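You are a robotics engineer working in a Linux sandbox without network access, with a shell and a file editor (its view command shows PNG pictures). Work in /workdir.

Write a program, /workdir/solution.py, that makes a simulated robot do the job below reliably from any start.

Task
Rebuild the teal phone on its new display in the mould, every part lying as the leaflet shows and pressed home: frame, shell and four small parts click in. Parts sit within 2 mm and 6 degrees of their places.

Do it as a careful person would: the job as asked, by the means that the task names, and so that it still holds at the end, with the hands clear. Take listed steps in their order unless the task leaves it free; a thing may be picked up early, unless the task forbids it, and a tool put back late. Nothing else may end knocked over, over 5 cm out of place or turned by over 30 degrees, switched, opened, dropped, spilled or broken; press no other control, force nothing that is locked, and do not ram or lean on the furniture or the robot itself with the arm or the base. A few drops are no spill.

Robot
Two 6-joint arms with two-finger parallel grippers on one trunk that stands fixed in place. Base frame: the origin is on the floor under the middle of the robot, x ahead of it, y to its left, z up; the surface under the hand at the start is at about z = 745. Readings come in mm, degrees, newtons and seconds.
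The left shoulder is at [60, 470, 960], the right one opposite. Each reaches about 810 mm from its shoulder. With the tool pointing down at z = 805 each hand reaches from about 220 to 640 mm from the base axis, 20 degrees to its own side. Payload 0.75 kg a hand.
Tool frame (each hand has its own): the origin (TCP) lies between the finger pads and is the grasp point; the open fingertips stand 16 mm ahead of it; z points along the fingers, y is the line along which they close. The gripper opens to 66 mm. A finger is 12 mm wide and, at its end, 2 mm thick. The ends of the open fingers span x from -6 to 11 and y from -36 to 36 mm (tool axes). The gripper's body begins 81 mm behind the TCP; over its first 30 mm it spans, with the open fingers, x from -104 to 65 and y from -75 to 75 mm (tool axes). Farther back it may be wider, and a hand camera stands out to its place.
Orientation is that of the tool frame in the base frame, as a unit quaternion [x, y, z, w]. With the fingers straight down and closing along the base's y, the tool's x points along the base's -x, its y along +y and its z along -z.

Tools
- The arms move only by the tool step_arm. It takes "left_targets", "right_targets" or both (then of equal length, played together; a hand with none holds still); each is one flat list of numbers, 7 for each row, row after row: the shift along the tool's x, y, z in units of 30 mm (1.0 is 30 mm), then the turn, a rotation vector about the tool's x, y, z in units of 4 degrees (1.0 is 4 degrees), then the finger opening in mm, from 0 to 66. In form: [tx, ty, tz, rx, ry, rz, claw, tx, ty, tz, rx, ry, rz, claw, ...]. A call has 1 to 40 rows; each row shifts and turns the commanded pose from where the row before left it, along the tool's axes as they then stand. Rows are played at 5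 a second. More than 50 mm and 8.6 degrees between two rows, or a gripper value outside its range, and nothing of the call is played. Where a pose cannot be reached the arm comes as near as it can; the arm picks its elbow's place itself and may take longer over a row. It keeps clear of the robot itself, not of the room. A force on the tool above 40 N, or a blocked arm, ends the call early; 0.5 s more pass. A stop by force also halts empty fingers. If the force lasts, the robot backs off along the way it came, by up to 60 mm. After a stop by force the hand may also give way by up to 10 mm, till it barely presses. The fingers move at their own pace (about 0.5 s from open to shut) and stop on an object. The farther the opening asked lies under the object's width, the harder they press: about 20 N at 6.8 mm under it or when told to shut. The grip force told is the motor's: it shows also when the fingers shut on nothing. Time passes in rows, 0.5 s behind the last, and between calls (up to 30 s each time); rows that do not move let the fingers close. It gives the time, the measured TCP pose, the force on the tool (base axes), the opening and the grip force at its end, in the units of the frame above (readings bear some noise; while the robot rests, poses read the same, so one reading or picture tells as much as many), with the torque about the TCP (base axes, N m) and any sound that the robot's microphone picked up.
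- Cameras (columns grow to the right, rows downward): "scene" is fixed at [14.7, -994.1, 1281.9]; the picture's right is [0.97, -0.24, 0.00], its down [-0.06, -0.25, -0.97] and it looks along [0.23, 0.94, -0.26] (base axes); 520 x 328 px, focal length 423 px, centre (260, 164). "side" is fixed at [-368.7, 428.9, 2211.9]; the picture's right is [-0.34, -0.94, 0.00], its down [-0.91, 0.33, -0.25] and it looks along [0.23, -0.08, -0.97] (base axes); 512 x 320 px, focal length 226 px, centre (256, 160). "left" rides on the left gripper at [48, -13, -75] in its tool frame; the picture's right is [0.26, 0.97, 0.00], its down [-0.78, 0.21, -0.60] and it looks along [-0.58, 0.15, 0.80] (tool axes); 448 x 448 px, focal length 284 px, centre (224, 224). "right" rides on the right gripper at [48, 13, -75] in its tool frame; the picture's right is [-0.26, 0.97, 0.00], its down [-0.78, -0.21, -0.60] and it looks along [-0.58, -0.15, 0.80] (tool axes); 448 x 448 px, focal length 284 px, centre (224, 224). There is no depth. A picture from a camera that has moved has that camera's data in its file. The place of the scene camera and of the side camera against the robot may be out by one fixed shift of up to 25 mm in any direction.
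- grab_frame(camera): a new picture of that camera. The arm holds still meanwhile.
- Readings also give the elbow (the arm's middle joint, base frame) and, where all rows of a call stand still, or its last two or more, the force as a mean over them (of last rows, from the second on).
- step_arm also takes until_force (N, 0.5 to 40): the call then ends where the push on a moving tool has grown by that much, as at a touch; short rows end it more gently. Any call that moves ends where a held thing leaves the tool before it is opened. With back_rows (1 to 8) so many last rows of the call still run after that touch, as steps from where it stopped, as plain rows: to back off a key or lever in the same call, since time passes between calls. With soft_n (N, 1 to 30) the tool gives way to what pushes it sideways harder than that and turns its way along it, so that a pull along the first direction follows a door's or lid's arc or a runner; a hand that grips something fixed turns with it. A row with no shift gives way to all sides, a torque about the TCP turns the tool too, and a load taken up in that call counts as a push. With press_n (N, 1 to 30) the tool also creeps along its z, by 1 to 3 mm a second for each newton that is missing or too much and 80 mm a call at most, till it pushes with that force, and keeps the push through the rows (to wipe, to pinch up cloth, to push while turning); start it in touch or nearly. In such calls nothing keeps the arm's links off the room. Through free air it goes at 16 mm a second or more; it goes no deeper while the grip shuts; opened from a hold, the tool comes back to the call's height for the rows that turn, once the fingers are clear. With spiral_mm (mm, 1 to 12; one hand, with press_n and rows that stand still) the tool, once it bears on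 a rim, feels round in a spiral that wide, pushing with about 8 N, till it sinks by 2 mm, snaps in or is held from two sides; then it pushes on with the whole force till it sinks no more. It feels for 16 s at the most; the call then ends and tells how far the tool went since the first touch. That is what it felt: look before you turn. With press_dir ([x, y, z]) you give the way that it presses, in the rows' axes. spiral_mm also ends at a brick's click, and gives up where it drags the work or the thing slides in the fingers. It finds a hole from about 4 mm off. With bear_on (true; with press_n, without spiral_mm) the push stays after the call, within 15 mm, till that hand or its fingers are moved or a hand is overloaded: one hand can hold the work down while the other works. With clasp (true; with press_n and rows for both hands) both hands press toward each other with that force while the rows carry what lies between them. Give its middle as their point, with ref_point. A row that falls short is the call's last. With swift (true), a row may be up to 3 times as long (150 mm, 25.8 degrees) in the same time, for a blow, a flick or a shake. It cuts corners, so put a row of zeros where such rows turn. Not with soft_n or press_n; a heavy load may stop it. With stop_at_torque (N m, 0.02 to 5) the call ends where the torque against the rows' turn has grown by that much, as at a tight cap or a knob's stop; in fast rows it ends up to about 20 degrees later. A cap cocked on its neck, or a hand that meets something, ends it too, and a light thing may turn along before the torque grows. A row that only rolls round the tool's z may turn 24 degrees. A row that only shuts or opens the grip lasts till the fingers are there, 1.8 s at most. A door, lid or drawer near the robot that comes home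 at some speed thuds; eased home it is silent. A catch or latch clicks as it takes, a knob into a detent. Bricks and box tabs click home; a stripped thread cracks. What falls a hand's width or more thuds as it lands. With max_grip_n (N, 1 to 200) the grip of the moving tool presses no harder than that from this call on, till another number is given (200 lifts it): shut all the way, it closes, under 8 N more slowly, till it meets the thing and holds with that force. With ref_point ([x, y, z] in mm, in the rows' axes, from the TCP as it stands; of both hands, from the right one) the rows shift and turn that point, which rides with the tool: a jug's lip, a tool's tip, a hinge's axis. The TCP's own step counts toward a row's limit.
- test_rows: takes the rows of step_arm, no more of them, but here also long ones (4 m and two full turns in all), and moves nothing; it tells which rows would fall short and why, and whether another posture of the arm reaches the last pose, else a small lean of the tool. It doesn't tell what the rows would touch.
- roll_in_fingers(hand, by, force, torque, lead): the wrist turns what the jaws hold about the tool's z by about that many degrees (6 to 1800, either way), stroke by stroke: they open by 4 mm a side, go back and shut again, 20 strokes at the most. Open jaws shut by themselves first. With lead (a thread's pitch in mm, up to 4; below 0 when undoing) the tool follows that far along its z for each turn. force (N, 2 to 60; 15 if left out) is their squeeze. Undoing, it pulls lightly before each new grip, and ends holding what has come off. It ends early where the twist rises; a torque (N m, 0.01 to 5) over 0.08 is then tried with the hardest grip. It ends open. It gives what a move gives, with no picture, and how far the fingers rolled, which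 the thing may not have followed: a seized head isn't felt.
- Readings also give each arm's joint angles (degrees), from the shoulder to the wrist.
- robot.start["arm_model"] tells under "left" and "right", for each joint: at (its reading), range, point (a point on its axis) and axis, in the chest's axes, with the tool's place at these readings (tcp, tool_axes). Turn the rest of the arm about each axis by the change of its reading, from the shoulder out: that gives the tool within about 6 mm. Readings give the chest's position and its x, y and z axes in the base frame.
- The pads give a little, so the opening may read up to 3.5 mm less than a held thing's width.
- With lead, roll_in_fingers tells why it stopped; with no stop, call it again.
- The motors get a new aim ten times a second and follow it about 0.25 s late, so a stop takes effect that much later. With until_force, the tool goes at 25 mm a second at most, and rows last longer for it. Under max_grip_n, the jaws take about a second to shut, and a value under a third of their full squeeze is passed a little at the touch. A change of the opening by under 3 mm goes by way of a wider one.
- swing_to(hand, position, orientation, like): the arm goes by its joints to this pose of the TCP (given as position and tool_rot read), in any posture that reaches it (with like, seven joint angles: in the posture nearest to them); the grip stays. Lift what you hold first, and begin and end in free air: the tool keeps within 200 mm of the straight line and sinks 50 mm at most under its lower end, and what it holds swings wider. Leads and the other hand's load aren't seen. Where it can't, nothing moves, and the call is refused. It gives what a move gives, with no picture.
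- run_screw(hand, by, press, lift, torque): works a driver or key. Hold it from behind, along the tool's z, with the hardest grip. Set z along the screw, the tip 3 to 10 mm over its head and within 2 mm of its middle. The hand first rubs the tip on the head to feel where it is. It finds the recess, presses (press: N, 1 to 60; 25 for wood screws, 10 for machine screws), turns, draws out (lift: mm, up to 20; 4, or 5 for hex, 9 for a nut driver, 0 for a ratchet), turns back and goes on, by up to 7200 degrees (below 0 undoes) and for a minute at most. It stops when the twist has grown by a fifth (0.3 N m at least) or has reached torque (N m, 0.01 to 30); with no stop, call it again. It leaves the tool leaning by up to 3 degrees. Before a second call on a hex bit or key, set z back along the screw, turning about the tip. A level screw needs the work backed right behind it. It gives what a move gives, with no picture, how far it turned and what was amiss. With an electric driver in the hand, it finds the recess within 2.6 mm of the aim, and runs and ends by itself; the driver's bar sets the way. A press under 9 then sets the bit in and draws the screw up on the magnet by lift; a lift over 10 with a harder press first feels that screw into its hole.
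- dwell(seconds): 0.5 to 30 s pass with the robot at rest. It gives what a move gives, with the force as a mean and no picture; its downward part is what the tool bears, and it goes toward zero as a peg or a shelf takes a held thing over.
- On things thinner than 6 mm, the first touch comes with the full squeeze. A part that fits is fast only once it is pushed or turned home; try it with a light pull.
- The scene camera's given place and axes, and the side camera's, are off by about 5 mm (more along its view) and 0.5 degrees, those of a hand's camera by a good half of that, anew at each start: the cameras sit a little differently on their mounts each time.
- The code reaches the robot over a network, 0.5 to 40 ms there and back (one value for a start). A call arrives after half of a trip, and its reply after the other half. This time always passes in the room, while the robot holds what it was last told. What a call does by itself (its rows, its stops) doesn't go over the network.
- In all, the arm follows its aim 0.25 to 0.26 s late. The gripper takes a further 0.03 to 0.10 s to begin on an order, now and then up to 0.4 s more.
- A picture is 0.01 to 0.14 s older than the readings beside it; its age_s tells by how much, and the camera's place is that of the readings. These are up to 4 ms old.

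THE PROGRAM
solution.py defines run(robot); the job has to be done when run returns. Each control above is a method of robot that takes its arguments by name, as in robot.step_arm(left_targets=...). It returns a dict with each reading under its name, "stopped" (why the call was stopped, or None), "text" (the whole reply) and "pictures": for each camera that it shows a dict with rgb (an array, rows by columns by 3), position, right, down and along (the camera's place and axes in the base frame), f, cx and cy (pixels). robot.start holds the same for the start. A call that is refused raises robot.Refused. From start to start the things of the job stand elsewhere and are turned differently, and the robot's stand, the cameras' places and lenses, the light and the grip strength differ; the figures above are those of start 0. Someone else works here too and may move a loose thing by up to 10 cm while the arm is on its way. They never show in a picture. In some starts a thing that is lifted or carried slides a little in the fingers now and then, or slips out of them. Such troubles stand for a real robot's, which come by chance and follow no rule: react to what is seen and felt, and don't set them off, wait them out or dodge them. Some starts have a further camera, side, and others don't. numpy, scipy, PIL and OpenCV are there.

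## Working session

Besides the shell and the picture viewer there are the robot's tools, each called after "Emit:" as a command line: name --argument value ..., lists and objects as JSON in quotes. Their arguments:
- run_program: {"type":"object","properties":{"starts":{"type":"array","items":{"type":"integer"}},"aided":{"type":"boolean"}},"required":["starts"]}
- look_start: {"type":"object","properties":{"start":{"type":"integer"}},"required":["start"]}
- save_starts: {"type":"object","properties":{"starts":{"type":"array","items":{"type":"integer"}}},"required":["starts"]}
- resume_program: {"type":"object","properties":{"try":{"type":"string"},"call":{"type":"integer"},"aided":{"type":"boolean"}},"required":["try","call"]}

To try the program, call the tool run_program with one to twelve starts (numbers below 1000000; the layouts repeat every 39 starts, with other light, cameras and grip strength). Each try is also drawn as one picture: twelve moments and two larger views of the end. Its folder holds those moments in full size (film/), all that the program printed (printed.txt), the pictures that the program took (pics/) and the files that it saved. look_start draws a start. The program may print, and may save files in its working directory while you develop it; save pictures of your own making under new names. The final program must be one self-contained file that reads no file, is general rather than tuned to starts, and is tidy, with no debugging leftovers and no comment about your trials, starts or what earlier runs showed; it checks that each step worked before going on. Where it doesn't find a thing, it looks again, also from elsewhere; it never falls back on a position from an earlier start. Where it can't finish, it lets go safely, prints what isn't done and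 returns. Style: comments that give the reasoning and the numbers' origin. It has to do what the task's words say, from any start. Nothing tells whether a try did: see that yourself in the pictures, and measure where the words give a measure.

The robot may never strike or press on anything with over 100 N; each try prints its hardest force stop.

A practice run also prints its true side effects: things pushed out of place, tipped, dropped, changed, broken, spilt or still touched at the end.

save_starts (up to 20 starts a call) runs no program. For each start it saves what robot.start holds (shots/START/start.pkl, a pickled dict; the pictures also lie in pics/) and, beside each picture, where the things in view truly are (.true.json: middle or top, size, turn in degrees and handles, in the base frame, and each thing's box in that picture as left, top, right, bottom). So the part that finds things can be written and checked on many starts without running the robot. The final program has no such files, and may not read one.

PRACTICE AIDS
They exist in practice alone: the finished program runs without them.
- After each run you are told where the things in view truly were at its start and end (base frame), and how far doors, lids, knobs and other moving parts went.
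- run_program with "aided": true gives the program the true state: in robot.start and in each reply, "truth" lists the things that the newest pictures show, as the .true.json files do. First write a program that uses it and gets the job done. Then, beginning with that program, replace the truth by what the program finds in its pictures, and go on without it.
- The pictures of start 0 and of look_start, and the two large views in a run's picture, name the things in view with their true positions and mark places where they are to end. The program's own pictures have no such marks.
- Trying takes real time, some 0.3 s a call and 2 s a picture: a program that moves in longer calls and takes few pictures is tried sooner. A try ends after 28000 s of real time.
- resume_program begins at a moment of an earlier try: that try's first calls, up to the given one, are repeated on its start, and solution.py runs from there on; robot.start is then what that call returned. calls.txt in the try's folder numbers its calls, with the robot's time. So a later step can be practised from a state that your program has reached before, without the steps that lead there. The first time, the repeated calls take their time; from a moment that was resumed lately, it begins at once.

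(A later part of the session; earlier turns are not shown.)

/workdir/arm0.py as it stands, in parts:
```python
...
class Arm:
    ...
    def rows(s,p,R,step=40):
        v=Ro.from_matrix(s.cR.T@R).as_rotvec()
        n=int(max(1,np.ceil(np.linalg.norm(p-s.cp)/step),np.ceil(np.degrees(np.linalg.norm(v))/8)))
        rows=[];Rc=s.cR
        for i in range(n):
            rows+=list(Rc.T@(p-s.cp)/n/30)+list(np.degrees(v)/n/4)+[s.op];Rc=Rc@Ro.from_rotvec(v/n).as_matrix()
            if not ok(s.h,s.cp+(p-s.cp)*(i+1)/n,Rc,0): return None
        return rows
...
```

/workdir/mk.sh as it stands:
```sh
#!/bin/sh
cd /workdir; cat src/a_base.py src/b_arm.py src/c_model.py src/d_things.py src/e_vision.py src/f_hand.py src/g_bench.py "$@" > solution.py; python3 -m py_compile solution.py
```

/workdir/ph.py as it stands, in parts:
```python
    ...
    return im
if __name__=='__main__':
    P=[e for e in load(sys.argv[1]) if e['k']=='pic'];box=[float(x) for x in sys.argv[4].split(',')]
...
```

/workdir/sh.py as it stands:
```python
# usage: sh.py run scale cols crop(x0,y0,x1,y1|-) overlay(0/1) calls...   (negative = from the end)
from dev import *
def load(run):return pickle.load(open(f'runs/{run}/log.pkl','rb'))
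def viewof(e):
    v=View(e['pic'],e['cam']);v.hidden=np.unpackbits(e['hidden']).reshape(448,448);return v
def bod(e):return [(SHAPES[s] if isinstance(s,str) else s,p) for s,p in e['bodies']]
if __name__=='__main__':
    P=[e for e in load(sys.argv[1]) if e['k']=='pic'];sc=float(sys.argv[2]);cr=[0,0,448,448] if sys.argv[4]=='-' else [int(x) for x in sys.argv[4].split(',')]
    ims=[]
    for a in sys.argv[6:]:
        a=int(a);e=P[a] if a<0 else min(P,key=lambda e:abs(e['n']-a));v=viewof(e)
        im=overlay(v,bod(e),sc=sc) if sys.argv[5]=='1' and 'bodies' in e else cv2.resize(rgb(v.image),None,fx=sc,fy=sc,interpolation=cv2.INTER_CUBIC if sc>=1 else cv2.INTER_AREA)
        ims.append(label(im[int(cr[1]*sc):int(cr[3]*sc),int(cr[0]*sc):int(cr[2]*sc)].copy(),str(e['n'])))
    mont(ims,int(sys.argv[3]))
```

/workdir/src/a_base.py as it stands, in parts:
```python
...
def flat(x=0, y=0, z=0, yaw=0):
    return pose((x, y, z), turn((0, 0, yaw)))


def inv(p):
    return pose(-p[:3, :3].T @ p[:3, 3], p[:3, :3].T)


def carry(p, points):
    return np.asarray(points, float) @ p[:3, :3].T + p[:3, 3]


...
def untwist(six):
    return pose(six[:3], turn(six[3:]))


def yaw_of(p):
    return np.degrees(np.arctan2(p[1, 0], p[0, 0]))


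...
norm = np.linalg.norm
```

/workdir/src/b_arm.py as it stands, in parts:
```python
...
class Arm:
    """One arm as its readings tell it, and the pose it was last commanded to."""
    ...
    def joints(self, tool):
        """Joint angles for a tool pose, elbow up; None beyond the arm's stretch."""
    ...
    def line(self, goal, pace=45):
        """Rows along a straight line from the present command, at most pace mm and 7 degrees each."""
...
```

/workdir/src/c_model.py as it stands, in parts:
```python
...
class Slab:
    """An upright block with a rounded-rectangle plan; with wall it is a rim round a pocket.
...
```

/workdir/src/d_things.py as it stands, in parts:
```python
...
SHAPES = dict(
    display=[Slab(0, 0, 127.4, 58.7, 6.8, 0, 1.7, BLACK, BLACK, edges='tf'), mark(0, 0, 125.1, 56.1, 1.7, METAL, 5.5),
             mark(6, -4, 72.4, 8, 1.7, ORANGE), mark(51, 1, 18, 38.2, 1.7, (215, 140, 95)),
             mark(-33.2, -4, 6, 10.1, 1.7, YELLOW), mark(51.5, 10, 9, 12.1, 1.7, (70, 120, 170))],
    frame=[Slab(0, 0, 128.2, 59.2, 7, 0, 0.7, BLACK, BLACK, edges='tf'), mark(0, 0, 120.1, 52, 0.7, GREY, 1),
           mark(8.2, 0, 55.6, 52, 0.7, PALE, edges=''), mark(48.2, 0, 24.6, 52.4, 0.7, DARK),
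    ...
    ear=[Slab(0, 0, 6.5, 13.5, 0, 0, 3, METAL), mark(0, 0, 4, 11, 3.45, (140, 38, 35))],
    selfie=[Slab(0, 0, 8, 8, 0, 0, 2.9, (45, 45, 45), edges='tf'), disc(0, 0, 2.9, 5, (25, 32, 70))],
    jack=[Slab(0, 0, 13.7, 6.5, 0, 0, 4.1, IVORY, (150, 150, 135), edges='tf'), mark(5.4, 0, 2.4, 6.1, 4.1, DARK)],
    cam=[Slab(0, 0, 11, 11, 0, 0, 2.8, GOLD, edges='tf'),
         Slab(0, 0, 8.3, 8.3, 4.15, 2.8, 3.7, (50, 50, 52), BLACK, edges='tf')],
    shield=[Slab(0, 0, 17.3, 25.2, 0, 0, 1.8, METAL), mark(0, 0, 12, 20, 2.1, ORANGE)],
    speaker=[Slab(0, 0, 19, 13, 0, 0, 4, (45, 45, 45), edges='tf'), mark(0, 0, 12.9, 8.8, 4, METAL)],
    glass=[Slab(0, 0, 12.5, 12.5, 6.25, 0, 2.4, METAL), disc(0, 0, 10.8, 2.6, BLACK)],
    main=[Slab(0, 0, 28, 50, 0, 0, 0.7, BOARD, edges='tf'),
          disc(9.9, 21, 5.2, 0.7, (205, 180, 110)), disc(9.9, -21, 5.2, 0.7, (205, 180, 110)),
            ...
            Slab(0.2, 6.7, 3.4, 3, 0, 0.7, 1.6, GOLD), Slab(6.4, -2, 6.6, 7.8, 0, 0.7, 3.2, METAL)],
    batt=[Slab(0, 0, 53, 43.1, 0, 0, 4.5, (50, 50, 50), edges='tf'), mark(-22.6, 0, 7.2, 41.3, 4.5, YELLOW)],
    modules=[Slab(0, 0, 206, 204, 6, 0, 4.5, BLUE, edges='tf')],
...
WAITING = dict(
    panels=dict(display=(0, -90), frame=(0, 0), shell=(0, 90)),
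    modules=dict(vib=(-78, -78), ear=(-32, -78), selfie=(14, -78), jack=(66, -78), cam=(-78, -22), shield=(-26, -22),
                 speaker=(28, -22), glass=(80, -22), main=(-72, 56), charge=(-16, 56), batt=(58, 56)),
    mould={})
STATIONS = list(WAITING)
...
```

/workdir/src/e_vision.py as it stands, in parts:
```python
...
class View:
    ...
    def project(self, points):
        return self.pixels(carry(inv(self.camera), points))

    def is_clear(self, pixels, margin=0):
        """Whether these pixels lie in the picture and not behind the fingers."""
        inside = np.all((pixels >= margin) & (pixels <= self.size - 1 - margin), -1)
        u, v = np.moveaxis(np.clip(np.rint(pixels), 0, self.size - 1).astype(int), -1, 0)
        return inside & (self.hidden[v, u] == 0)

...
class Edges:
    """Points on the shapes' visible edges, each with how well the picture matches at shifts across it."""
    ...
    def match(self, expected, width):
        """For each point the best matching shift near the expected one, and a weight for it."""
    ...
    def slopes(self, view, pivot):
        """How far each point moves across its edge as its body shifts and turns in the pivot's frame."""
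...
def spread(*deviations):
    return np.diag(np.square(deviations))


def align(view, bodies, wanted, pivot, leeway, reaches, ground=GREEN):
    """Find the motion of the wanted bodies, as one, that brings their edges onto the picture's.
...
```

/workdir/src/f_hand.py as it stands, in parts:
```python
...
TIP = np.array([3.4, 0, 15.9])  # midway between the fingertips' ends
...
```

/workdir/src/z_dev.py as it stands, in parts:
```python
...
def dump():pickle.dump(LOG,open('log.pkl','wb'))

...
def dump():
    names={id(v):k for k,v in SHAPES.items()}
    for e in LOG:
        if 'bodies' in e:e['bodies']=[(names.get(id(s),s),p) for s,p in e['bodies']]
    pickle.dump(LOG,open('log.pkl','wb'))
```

View /workdir/v/a.png

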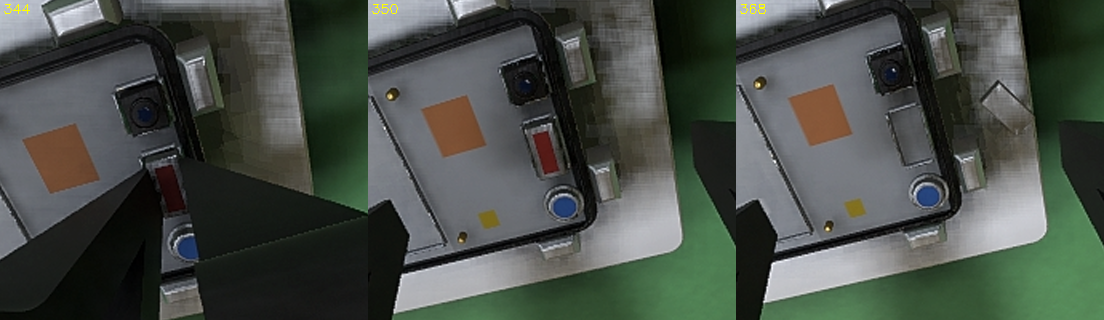

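```bash
cd /workdir; cat > t.py <<'EOF'
from sh import *
L=load(sys.argv[1]);t0=None
for e in L:
    if e['k']=='arm' and int(sys.argv[2])<=e['n']<=int(sys.argv[3]):
        t=carry(e['tool'],TIP)
        if t0 is None:t0=t
        print(e['n'],f"{e['t']:.1f}",t-t0,'F',e['F'],'op',e['op'],e['grip'],e['ff'])
EOF
python3 t.py 026_start12 343 366 | sed 's/  */ /g'
```

```text
343 379.9 [0. 0. 0.] F [ 0.5 -1.1 4. ] op 6.3 0.0 10.3
345 381.5 [ 0.08 -0.42 -0.34] F [-1.5 -2.7 4.2] op 8.3 9.5 0.1
346 382.3 [-0.04 -0.55 -0.36] F [1. 4.9 0.6] op 8.4 9.5 0.1
347 383.0 [-0.82 -1.95 0.61] F [ 2. 6. -3.7] op 8.6 9.5 0.1
348 383.8 [-1.56 -3.63 15.64] F [ 0.4 1. -4.2] op 8.6 9.5 0.1
349 384.9 [-0.94 -2.58 19.24] F [-0.1 -3. -2.8] op 65.9 66.0 0.0
351 386.1 [ 7.38 4.02 34.65] F [-3.4 -5.6 -1.6] op 54.4 0 0.0
352 386.9 [ 7.3 5.92 29.86] F [-0.4 0.4 2.6] op 42.2 0 0.1
353 387.6 [ 4.86 0.67 12.21] F [1. 2. 2.4] op 30.3 0 0.1
354 388.4 [ 3.37 -0.89 7.99] F [1.5 1.7 3.4] op 21.4 0 0.1
355 389.1 [ 1.57 -1.38 2.19] F [-0.9 -4.1 1.7] op 8.5 0 0.0
356 389.9 [ 0.82 -1.42 -0.05] F [1.8 2.2 1.9] op 0.1 0 33.0
357 390.6 [ 0.02 -1.9 -1.43] F [2.6 4. 1.9] op 0.1 0 32.8
358 391.4 [ 0.02 -1.9 -1.53] F [1.6 1.9 5.1] op 0.1 0 32.8
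359 392.1 [-0.08 -1.9 -1.53] F [-3. -7.7 6.1] op 0.1 0 33.0
360 392.9 [-0. -1.94 -1.54] F [-3. -7.3 11.4] op 0.1 0 32.6
361 393.7 [ 0.02 -2. -1.53] F [-0.9 -3.4 14.1] op 0.1 0 33.2
362 394.4 [-0.21 -1.94 -1.44] F [-3.4 -6.1 2.4] op 0.1 0 33.6
363 395.2 [-0.11 -1.94 -0.74] F [-2.3 -5.4 -0.8] op 0.1 0 33.1
364 395.9 [ 0.52 -2.1 -0.31] F [-1.2 -1.4 -3.6] op 0.1 0 33.0
365 396.7 [ 0.13 -3.01 3.34] F [ 0. -0.3 -4.1] op 0.1 0 33.3
366 397.5 [ 0.15 -2.4 21.3 ] F [ 0.1 0. -3.7] op 0.1 0 32.5
```

```bash
cd /workdir
python3 sh.py 026_start2 0.9 3 0,0,448,300 0 188 190 192 194 196 198; cp v/a.png v/b.png; python3 ph.py 026_start2 11 2 -66,-16,-33,33 25 188 194
```

```text
(no output)
```

View /workdir/v/b.png

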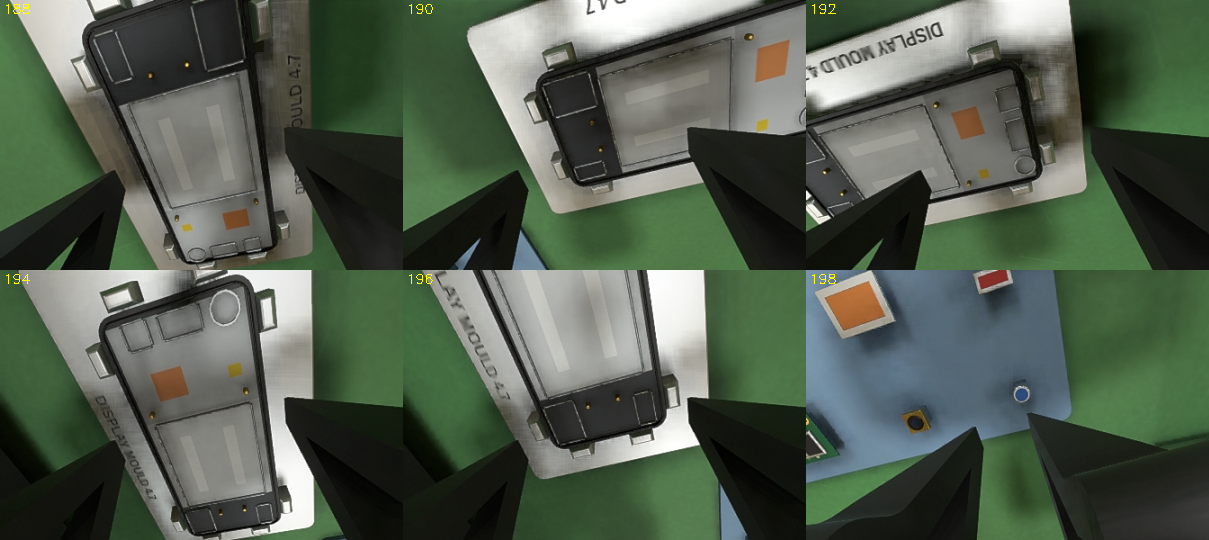

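View /workdir/v/a.png

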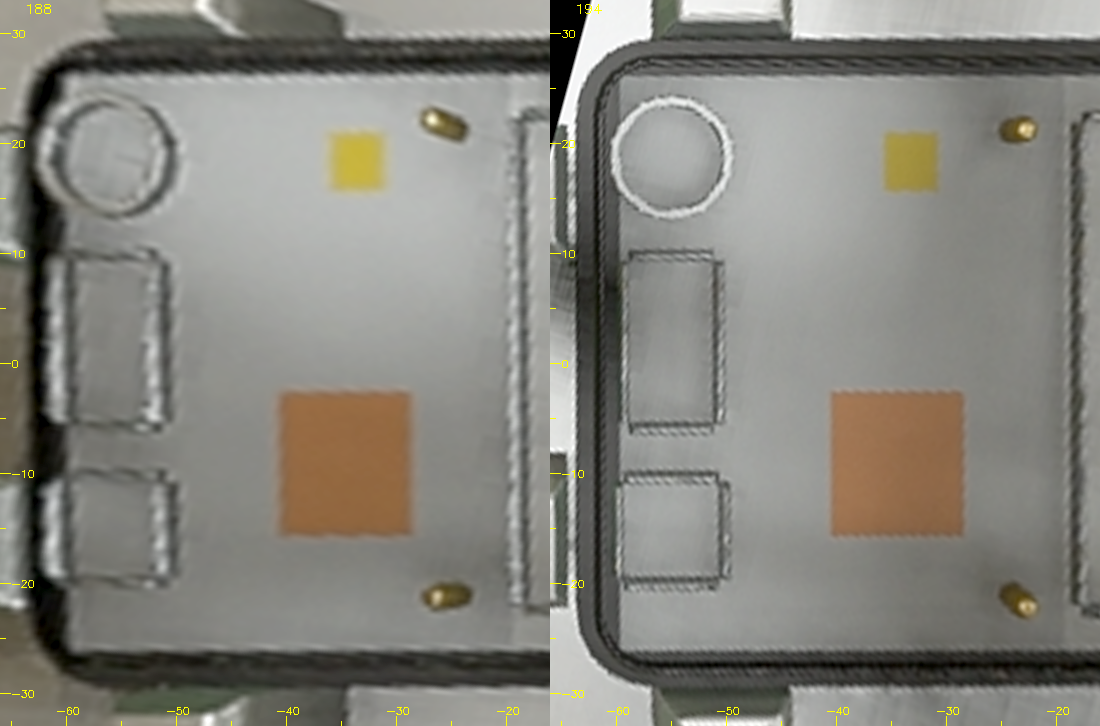

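```bash
cd /workdir; cat > ba.py <<'EOF'
from sh import *
import scipy.sparse as sp, scipy.sparse.linalg as sl
def ba(REG,POSE,names,its=(3,2,2),slab_sd=.3):
  """REG: dicts pic,cam,hidden,chain=[(shape,[pose keys])]; POSE[key]=[pose,sd6]"""
  for reach in its:
    keys={};I=[];J=[];V=[];B=[];n=0;pri={};shares=[]
    def col(k,s):pri[k]=s;return keys.setdefault(k,len(keys))
    for ri,r in enumerate(REG):
        v=viewof(r);G=[]
        for k,ch in r['chain']:
            p=np.eye(4);piv=[]
            for c in ch:p=p@POSE[c][0];piv.append((c,p))
            G.append((k,p,piv))
        bodies=[(SHAPES[k],p) for k,p,_ in G];al=range(len(G));piv=r['cam']@flat(0,0,100)
        fit=align(v,bodies,al,piv,spread(1,1,1,1,1,1),[reach+1]);v.camera=r['cam']=inv(fit.motion)@v.camera;r['share']=fit.share;shares.append(fit.share);r['bodies']=[(k,p) for k,p,_ in G]
        if fit.share<.5:continue
        e=Edges(v,bodies,al,reach);f,w=e.match(np.zeros(len(e.points)),max(reach/3,.7))
        w=np.sqrt(w)/.5;rows=n+np.arange(len(f));n+=len(f);B.append(f*w)
        def add(rw,c,val):I.append(rw);J.append(np.full(len(rw),c));V.append(val)
        S=e.slopes(v,piv)
        for k in range(6):add(rows,col(('c',ri,k),3),S[:,k]*w)
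        num=0
        for bi,(k,p,pivs) in enumerate(G):
            q=e.body==bi
            for c,pp in pivs:
                S=e.slopes(v,pp)*w[:,None]
                for j in range(6):
                    if POSE[c][1][j] and q.any():add(rows[q],col(('p',c,j),POSE[c][1][j]),S[q,j])
            S=e.slopes(v,p)[:,:3]*w[:,None]
            for si,s in enumerate(SHAPES[k]):
                num+=1;q=e.slab==num
                if not q.any() or k not in names:continue
                nl=e.rows[q,3:6]@p[:3,:3];pl=carry(inv(p),e.points[q]);g=(S[q]*nl).sum(1);foot=e.rows[q,6]>0
                inner=((pl[:,:2]-s.plan[:2])*nl[:,:2]).sum(1)<0;sg=np.where(inner,-1,1)
                fx='LW' if si==0 and k in STATIONS else ''
                if si>0:add(rows[q],col((k,si,'x'),slab_sd),S[q,0]);add(rows[q],col((k,si,'y'),slab_sd),S[q,1])
                if s.plan[4]*2==s.plan[2]: add(rows[q],col((k,si,'D'),slab_sd),g*.5*sg)
                else:
                    if 'L' not in fx:add(rows[q],col((k,si,'L'),slab_sd),g*.5*sg*abs(nl[:,0]))
                    if 'W' not in fx:add(rows[q],col((k,si,'W'),slab_sd),g*.5*sg*abs(nl[:,1]))
                    if s.plan[4]:add(rows[q],col((k,si,'r'),slab_sd),g*sg*(1-abs(nl[:,0])-abs(nl[:,1])))
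                if s.wall:add(rows[q],col((k,si,'w'),.3),g*inner)
                if (k,si)!=('mould',1):add(rows[q],col((k,'z',s.z1),slab_sd),S[q,2]*~foot)
                if s.z0:add(rows[q],col((k,'z',s.z0),slab_sd),S[q,2]*foot)
    A=sp.csr_matrix((np.concatenate(V),(np.concatenate(I),np.concatenate(J))),shape=(n,len(keys)))
    x=sl.spsolve((A.T@A+sp.diags([1/pri[k]**2 for k in keys])).tocsc(),A.T@np.concatenate(B))
    g=lambda *k:x[keys[k]] if k in keys else 0
    for c in POSE:POSE[c][0]=POSE[c][0]@untwist(np.array([g('p',c,j) for j in range(6)],float))
    for ri,r in enumerate(REG):
        piv=r['cam']@flat(0,0,100);r['cam']=inv(piv@untwist(np.array([g('c',ri,j) for j in range(6)],float))@inv(piv))@r['cam']
    for k in names:
        new=[]
        for si,s in enumerate(SHAPES[k]):
            X,Y,L,W,R=s.plan
            if (k,si,'D') in keys:L=W=L+g(k,si,'D');R=L/2
            new.append(Slab(X+g(k,si,'x'),Y+g(k,si,'y'),L+g(k,si,'L'),W+g(k,si,'W'),max(R+g(k,si,'r'),0),s.z0+g(k,'z',s.z0),s.z1+g(k,'z',s.z1),s.top,s.side,s.wall+g(k,si,'w'),s.edges))
        SHAPES[k]=new
    print('share',np.mean(shares).round(3),np.min(shares).round(2),n,flush=True)
  for k in names:
    print(k,' | '.join(' '.join(f'{a:.2f}' for a in s.plan)+f' z {s.z0:.2f} {s.z1:.2f}'+(f' w{s.wall:.2f}' if s.wall else '') for s in SHAPES[k] if s.edges))
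EOF
cat > ba1.py <<'EOF'
from ba import *
REG=[];POSE={'z':[flat(z=24),(0,0,1,0,0,0)],'dz':[flat(z=22),(0,0,1,0,0,0)]}
SEAT=dict(vib=(-55.2,18.7,.7),selfie=(-55.2,-15,.7),ear=(-55.2,2,.7),main=(-34.4,0,.7),shield=(-37.5,-9,1.4),cam=(-39.5,14,1.4),charge=(51,2,.7),speaker=(50.5,-18.4,.7),jack=(53.5,20.3,.7),batt=(9,0,.7),shell=(0,0,1.5),glass=(-39.5,14,7.5))
for run,snap in(('026_start2',170),('026_start0',148),('026_start12',170)):
    last={}
    for e in load(run):
        if e['k']!='pic' or 'bodies' not in e or e['share']<.5:continue
        names=[s for s,_ in e['bodies']];r=dict(pic=e['pic'],cam=e['cam'],hidden=e['hidden'],n=e['n'],run=run,station=e['station'])
        if e['station']=='mould':
            if e['op']<62 or 'frame' in names and e['n']<snap or e['n']>890:continue
            ch=[];k=(run,e['n']);POSE[k]=[np.eye(4),(.3,.3,0,0,0,.2)]
            for s in names:
                if s in('mould','posts'):ch.append((s,[]))
                elif s=='display':ch.append((s,[k,'dz']))
                elif s=='frame':ch.append((s,[k,'z']))
                elif s=='ear' and run=='026_start12' and e['n']>351:pass
                else:
                    c=(run,s,s=='jack' and e['n']>682);POSE.setdefault(c,[flat(*SEAT[s]),(1,1,1,0,0,2)]);ch.append((s,[k,'z',c]))
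        else:
            if e['op']<e['tool'].shape[0] or (run,e['station'],len(names)) in last and last[run,e['station'],len(names)]>=2 or e['n']>890:continue
            last[run,e['station'],len(names)]=last.get((run,e['station'],len(names)),0)+1
            if run!='026_start2' and last[run,e['station'],len(names)]<2:continue
            ch=[(e['station'],[])]
            for s in names[1:]:
                c=('rest',s);POSE.setdefault(c,[flat(*WAITING[e['station']][s],13),(0,0,0,0,0,0)]);ch.append((s,[c]))
        r['chain']=ch;REG.append(r)
print(len(REG))
ba(REG,POSE,[],(4,3))
ba(REG,POSE,[k for k in SHAPES if k!='posts'],(3,2,2))
print(POSE['z'][0][2,3],POSE['dz'][0][2,3])
for s in SEAT:print(s,*[np.r_[p[:3,3],yaw_of(p)] for c,(p,_) in POSE.items() if len(c)==3 and c[1]==s])
pickle.dump((REG,POSE),open('ba1.pkl','wb'))
EOF
time python3 ba1.py
```

```text
163
share 0.842 0.53 75873
share 0.876 0.67 75730
share 0.879 0.69 75693
share 0.887 0.68 75288
share 0.887 0.64 75553
display 0.00 0.00 128.25 59.00 7.14 z 0.00 1.38 | 0.05 0.02 125.89 56.40 5.74 z 1.38 1.38 | 6.00 -3.99 72.40 7.93 0.00 z 1.38 1.38 | 51.26 1.07 18.09 38.17 0.00 z 1.38 1.38 | -33.22 -3.96 5.97 10.20 0.00 z 1.38 1.38 | 51.72 10.10 9.07 12.09 0.00 z 1.38 1.38
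frame 0.00 0.00 128.05 59.00 7.03 z 0.00 0.94 | -0.06 0.03 120.13 52.30 1.00 z 0.94 0.94 | 48.18 0.00 24.67 52.40 0.00 z 0.94 0.94 | -34.83 -9.08 12.02 13.07 0.00 z 0.94 0.94 | -33.59 18.34 4.73 5.13 0.00 z 0.94 0.94 | 8.52 10.49 36.16 5.26 0.00 z 0.94 0.94 | 8.50 -10.41 36.14 5.38 0.00 z 0.94 0.94 | 0.05 0.07 125.18 55.87 4.82 z 0.94 1.99 w1.69
shell 0.00 0.00 127.74 58.93 6.96 z 0.00 6.06 | -39.55 0.09 4.11 4.11 2.05 z 6.06 6.06 | -39.52 14.03 13.67 13.67 6.84 z 7.17 7.17
vib 0.00 0.00 8.32 8.32 4.16 z 0.00 3.07 | 0.03 -0.05 6.19 6.19 3.10 z 3.52 3.52
ear 0.00 0.00 6.65 13.47 0.00 z 0.00 2.54 | 0.02 0.13 4.00 10.91 0.00 z 3.05 3.05
selfie 0.00 0.00 8.20 8.36 0.00 z 0.00 2.10 | -0.18 -0.08 2.48 2.48 1.24 z 4.09 4.09
jack 0.00 0.00 13.32 6.37 0.00 z 0.00 3.79 | 5.59 0.19 2.30 5.77 0.00 z 3.79 3.79
cam 0.00 0.00 11.07 10.93 0.00 z 0.00 2.77 | -0.05 0.11 8.13 8.13 4.06 z 2.77 3.84
shield 0.00 0.00 17.32 25.23 0.00 z 0.00 1.80 | -0.04 0.00 11.94 19.95 0.00 z 2.15 2.15
speaker 0.00 0.00 18.90 12.95 0.00 z 0.00 3.87 | 0.09 0.04 13.02 9.05 0.00 z 3.87 3.87
glass 0.00 0.00 12.03 12.03 6.02 z 0.00 2.29 | 0.06 -0.03 10.60 10.60 5.30 z 2.46 2.46
main 0.00 0.00 27.79 50.19 0.00 z 0.00 0.89 | 9.92 21.04 5.32 5.32 2.66 z 0.89 0.89 | 9.91 -21.06 5.28 5.28 2.64 z 0.89 0.89 | -5.09 14.05 14.14 14.04 0.00 z 0.89 1.16 w1.43 | 10.20 -0.10 3.23 11.77 0.00 z 0.89 2.24 | -3.00 -9.03 14.41 22.27 0.00 z 0.89 2.13 | -3.17 -3.54 12.12 8.99 0.00 z 2.24 2.24 | -3.16 -14.22 12.12 9.45 0.00 z 2.24 2.24
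charge 0.00 0.00 19.90 21.93 0.00 z 0.00 0.67 | -5.94 7.18 5.62 5.62 2.81 z 0.67 0.67 | -6.06 -6.84 5.66 5.66 2.83 z 0.67 0.67 | 0.23 6.59 3.44 3.10 0.00 z 0.67 1.59 | 6.36 -2.12 6.68 8.08 0.00 z 0.67 3.17
batt 0.00 0.00 53.08 43.32 0.00 z 0.00 4.40 | -22.57 0.00 7.34 41.45 0.00 z 4.40 4.40
modules 0.00 0.00 206.00 204.00 6.10 z 0.00 4.10
panels 0.00 0.00 150.00 262.00 5.73 z 0.00 4.10
mould 0.00 0.00 176.00 106.00 5.91 z 0.00 13.62 | -0.06 0.00 116.20 44.08 0.00 z 13.62 22.00
25.078746582817036 23.070052734581015
vib [-54.55  18.08   3.23   0.  ] [-54.97  18.46   1.55   0.03] [-55.47  18.49   1.23  -0.01]
selfie [-55.14 -15.22   2.06   0.01] [-55.28 -15.18   2.27   0.24] [-55.23 -15.16   2.09   0.76]
ear [-55.28   1.8    1.58   0.35] [-55.67   2.25   1.36  -0.74] [-55.28   2.43   0.67  -1.06]
main [-34.33  -0.29   1.47   0.05] [-34.4    0.41   0.84  -0.76] [-34.51   0.44   1.15  -0.61]
shield [-37.33  -9.3    2.74   1.02] [-37.14  -9.02   3.24   0.26] [-37.24  -8.59   4.13  -1.02]
cam [-39.24  13.55   2.48  -0.96]
charge [49.42  1.47  1.99 -2.09]
speaker [ 49.5  -18.34   1.91   0.35]
jack [53.97 19.67 -0.82 -0.97] [52.41 20.05  2.55 -1.35]
batt [8.4  0.05 1.72 0.29]
shell [-0.09 -0.2   1.44  0.18]
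glass [-39.56  13.68   8.19  -0.01]
real	1m26.315s
user	1m26.054s
sys	0m0.791s
```

```bash
cd /workdir; python3 - <<'EOF'
s=open('src/d_things.py').read()
s=s.replace("(45, 45, 45), edges='tf')","(45, 45, 45))").replace("(150, 150, 135), edges='tf')","(150, 150, 135))").replace("GOLD, edges='tf')","GOLD)").replace("(50, 50, 50), edges='tf')","(50, 50, 50))").replace("BLACK, edges='tf')],\n    shield","BLACK)],\n    shield")
open('src/d_things.py','w').write(s)
s=open('ba1.py').read()
s=s.replace("if run!='026_start2' and last[run,e['station'],len(names)]<2:continue","pass").replace("flat(z=24)","flat(z=25)").replace("flat(z=22)","flat(z=23)").replace(",.7)",",1.2)").replace("1.4)","2.3)")
open('ba1.py','w').write(s)
EOF
time python3 ba1.py; cat > t.py <<'EOF'
from ph import *
REG,POSE=pickle.load(open('ba1.pkl','rb'))
def avg(sel,box,z,sc):
    S=0;W=0
    x0,x1,y0,y1=box;X,Y=np.meshgrid(np.arange(x0,x1,1/sc),np.arange(y1,y0,-1/sc));P=np.stack([X,Y,np.full(X.shape,z)],-1)
    for r in REG:
        b=dict(r['bodies'])
        if 'frame' not in b or not sel(b,r):continue
        v=viewof(r);v.camera=inv(b['frame'])@v.camera;px=v.project(P);d=P-v.camera[:3,3];w=v.is_clear(px,2)*(np.abs(d[...,2])/norm(d,axis=2)**2*100)**6
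        S=S+cv2.remap(v.image,px.astype(np.float32),None,cv2.INTER_CUBIC)*w[...,None];W=W+w[...,None]
    im=S/(W+1e-9);im=im+1.5*(im-cv2.GaussianBlur(im,(0,0),sc*.5));im=np.clip((im[...,::-1]-4)*23,0,255).astype(np.uint8)
    for x in range(int(x0),int(x1)):
        u=int((x-x0)*sc);cv2.line(im,(u,im.shape[0]),(u,im.shape[0]-(10 if x%5==0 else 4)),(0,255,255),1)
        if x%5==0:cv2.putText(im,str(x),(u-10,im.shape[0]-12),0,.35,(0,255,255),1)
    for y in range(int(y0),int(y1)):
        w=int((y1-y)*sc);cv2.line(im,(0,w),(10 if y%5==0 else 4,w),(0,255,255),1)
        if y%5==0:cv2.putText(im,str(y),(11,w+4),0,.35,(0,255,255),1)
    return im
if __name__=='__main__':
    e=lambda b,r:'vib' not in b
    cv2.imwrite('v/a.png',np.hstack([avg(e,(-67,-15,-31,31),2.0,12),avg(lambda b,r:'charge' not in b,(32,67,-31,31),2.0,12)]))
EOF
cp t.py avg.py; python3 avg.py
```

```text
179
share 0.858 0.5 83345
share 0.881 0.68 83373
share 0.885 0.69 83405
share 0.892 0.66 83031
share 0.891 0.62 83236
display 0.00 0.00 128.30 59.08 7.16 z 0.00 1.29 | 0.05 0.02 125.96 56.47 5.75 z 1.29 1.29 | 6.00 -4.00 72.40 7.94 0.00 z 1.29 1.29 | 51.39 1.07 18.26 38.20 0.00 z 1.29 1.29 | -33.23 -3.97 5.98 10.22 0.00 z 1.29 1.29 | 51.75 10.09 9.06 12.09 0.00 z 1.29 1.29
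frame 0.00 0.00 128.10 59.02 7.03 z 0.00 0.88 | -0.09 0.04 120.15 52.30 1.00 z 0.88 0.88 | 48.21 0.00 24.87 52.40 0.00 z 0.88 0.88 | -34.84 -9.08 12.03 13.08 0.00 z 0.88 0.88 | -33.60 18.34 4.74 5.14 0.00 z 0.88 0.88 | 8.53 10.49 36.19 5.26 0.00 z 0.88 0.88 | 8.52 -10.42 36.17 5.39 0.00 z 0.88 0.88 | 0.05 0.04 125.23 55.85 4.76 z 0.88 1.94 w1.69
shell 0.00 0.00 127.86 58.95 7.08 z 0.00 5.99 | -39.53 0.12 4.11 4.11 2.05 z 5.99 5.99 | -39.50 14.04 13.67 13.67 6.83 z 7.14 7.14
vib 0.00 0.00 8.31 8.31 4.16 z 0.00 3.28 | 0.03 -0.03 6.19 6.19 3.10 z 3.71 3.71
ear 0.00 0.00 6.60 13.49 0.00 z 0.00 2.83 | 0.03 0.10 3.95 10.89 0.00 z 3.37 3.37
selfie 0.00 0.00 8.04 8.18 0.00 z 0.00 2.82 | -0.20 -0.05 2.67 2.67 1.34 z 4.60 4.60
jack 0.00 0.00 13.43 6.41 0.00 z 0.00 4.01 | 5.58 0.14 2.33 5.84 0.00 z 4.01 4.01
cam 0.00 0.00 11.01 10.92 0.00 z 0.00 2.86 | -0.06 0.09 8.15 8.15 4.07 z 2.86 3.99
shield 0.00 0.00 17.33 25.24 0.00 z 0.00 1.97 | -0.04 -0.00 11.93 19.95 0.00 z 2.35 2.35
speaker 0.00 0.00 18.86 12.95 0.00 z 0.00 4.23 | 0.06 0.02 13.01 9.05 0.00 z 4.23 4.23
glass 0.00 0.00 12.01 12.01 6.00 z 0.00 2.47 | 0.06 -0.00 10.57 10.57 5.28 z 2.60 2.60
main 0.00 0.00 27.77 50.14 0.00 z 0.00 1.00 | 9.94 21.06 5.31 5.31 2.66 z 1.00 1.00 | 9.93 -21.06 5.29 5.29 2.64 z 1.00 1.00 | -5.09 14.07 14.16 14.05 0.00 z 1.00 1.27 w1.43 | 10.22 -0.09 3.21 11.76 0.00 z 1.00 2.41 | -2.99 -9.03 14.40 22.26 0.00 z 1.00 2.23 | -3.13 -3.53 12.09 8.99 0.00 z 2.41 2.41 | -3.13 -14.21 12.11 9.45 0.00 z 2.41 2.41
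charge 0.00 0.00 19.85 21.90 0.00 z 0.00 0.82 | -5.95 7.22 5.61 5.61 2.81 z 0.82 0.82 | -6.06 -6.81 5.67 5.67 2.83 z 0.82 0.82 | 0.23 6.62 3.45 3.12 0.00 z 0.82 1.72 | 6.33 -2.11 6.72 8.19 0.00 z 0.82 3.36
batt 0.00 0.00 52.88 43.18 0.00 z 0.00 4.54 | -22.51 0.05 7.33 41.50 0.00 z 4.54 4.54
modules 0.00 0.00 206.00 204.00 6.08 z 0.00 4.25
panels 0.00 0.00 150.00 262.00 5.75 z 0.00 4.04
mould 0.00 0.00 176.00 106.00 5.90 z 0.00 13.62 | -0.05 -0.00 116.21 44.08 0.00 z 13.62 22.00
25.095126453232428 23.032689838001158
vib [-55.61  19.03   1.51   0.  ] [-55.01  18.44   1.34   0.04] [-55.48  18.48   0.99  -0.01]
selfie [-55.08 -15.24   1.53  -0.37] [-55.26 -15.23   1.73   0.24] [-55.16 -14.84   1.49   0.51]
ear [-55.32   1.83   1.23   0.31] [-55.77   2.31   0.98  -1.04] [-55.36   2.35   0.6   -1.05]
main [-34.36  -0.3    1.34   0.03] [-34.44   0.41   0.69  -0.78] [-34.52   0.42   0.98  -0.61]
shield [-37.36  -9.3    2.53   1.02] [-37.17  -9.     3.14   0.18] [-37.23  -8.6    3.93  -1.02]
cam [-39.25  13.56   2.32  -1.26]
charge [49.45  1.44  1.78 -2.06]
speaker [ 49.55 -18.35   1.45   0.28]
jack [53.9  19.72 -0.8  -0.9 ] [52.47 20.01  2.47 -1.12]
batt [8.31 0.05 1.6  0.29]
shell [-0.09 -0.19  1.48  0.19]
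glass [-39.54  13.68   8.04  -0.02]
real	1m50.648s
user	1m47.639s
sys	0m1.314s
```

View /workdir/v/a.png

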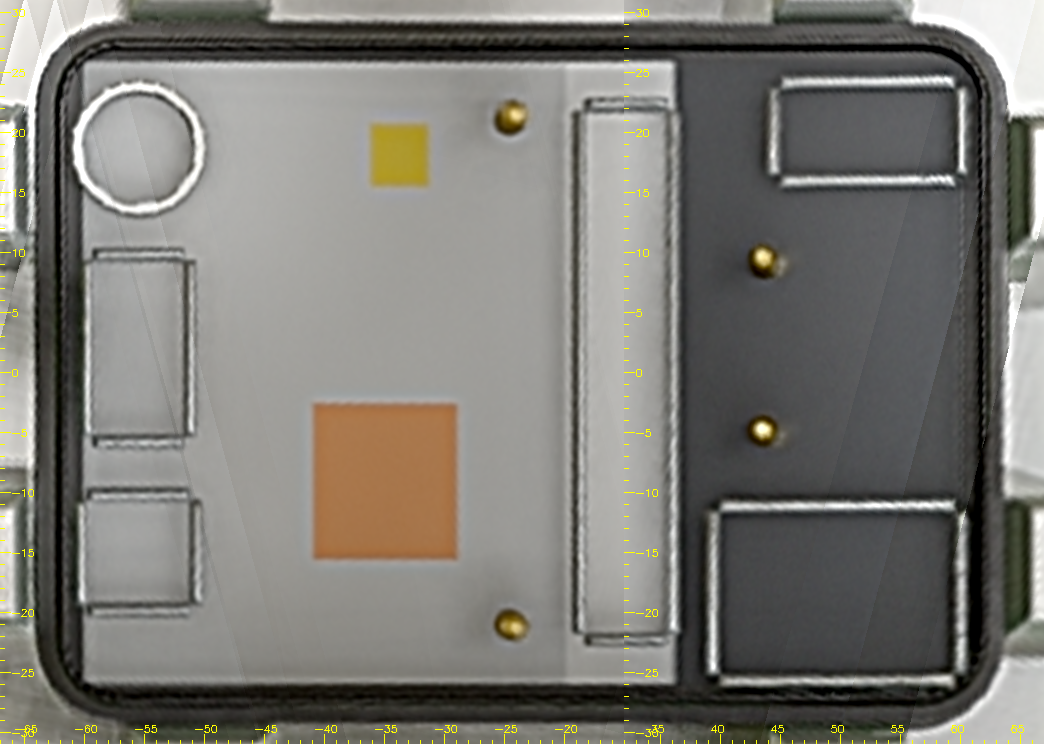

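```bash
cd /workdir
cat > t.py <<'EOF'
from sh import *
def arm(side):
    a=Arm.__new__(Arm);a.side=side;a.mirror=1 if side=='right' else -1;a.shoulder=np.array([60,-470*a.mirror,959.9]);return a
for run in('026_start2','026_start0','026_start12'):
  L=load(run);calls={int(l.split()[0]):l.split()[3] for l in open(f'runs/{run}/calls.txt')}
  for side in('right','left'):
    a=arm(side);prev=None;D=[]
    for e in L:
      if e['k']=='arm' and e['h']==side:
        c=a.joints(e['cmd']);q=a.joints(e['pose'])
        if prev is not None and calls[e['n']]=='swing_to' and e['F'][2]<4.5 and norm(e['pose'][:2,3]-(285,-45))<80 and e['pose'][2,3]<830:D.append(np.r_[q-prev,c-q,e['F'][2]])
        prev=q
    D=np.array(D);out=[]
    for j in(0,1,2,4):
        p=D[D[:,j]>.15,6+j];m=D[D[:,j]<-.15,6+j];out.append(f'J{j+1} +{np.median(p):.2f}({p.std():.2f}) -{np.median(m):.2f}({m.std():.2f})')
    f=D[(D[:,1]>.1)&(D[:,2]>.1),-1]
    print(run,side,*out,'Fz',np.percentile(f,[5,50,95]))
EOF
python3 t.py 2>/dev/null; python3 sh.py 026_start2 2.2 4 130,70,270,220 0 655 668 674 692
```

```text
026_start2 right J1 +0.10(0.08) --0.20(0.00) J2 +-0.29(0.12) --2.10(0.20) J3 +-0.08(0.19) --0.58(0.24) J5 +0.05(0.26) --0.09(0.23) Fz [1.5  2.35 3.4 ]
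026_start2 left J1 +0.09(0.00) --0.06(0.05) J2 +-0.48(0.12) --2.28(0.45) J3 +-0.06(0.27) --0.54(0.32) J5 +-0.05(0.33) --0.18(0.25) Fz [0.22 2.4  3.04]
026_start0 right J1 +0.15(0.05) --0.11(0.00) J2 +-0.38(0.11) --2.19(0.11) J3 +0.02(0.26) --0.81(0.16) J5 +0.18(0.22) --0.21(0.22) Fz [1.36 2.6  3.2 ]
026_start0 left J1 +nan(nan) --0.18(0.06) J2 +-0.38(0.18) --2.23(0.06) J3 +-0.35(0.19) --0.55(0.42) J5 +-0.08(0.47) -0.02(0.21) Fz [1.46 1.95 3.54]
026_start12 right J1 +0.15(0.06) -nan(nan) J2 +-0.44(0.10) --2.20(0.13) J3 +0.04(0.21) --0.61(0.35) J5 +0.09(0.28) --0.30(0.23) Fz [1.42 2.4  3.52]
026_start12 left J1 +nan(nan) --0.07(0.02) J2 +-0.49(0.20) --2.41(0.08) J3 +-0.24(0.39) --0.34(0.22) J5 +-0.08(0.20) --0.19(0.36) Fz [0.84 1.9  2.4 ]
```

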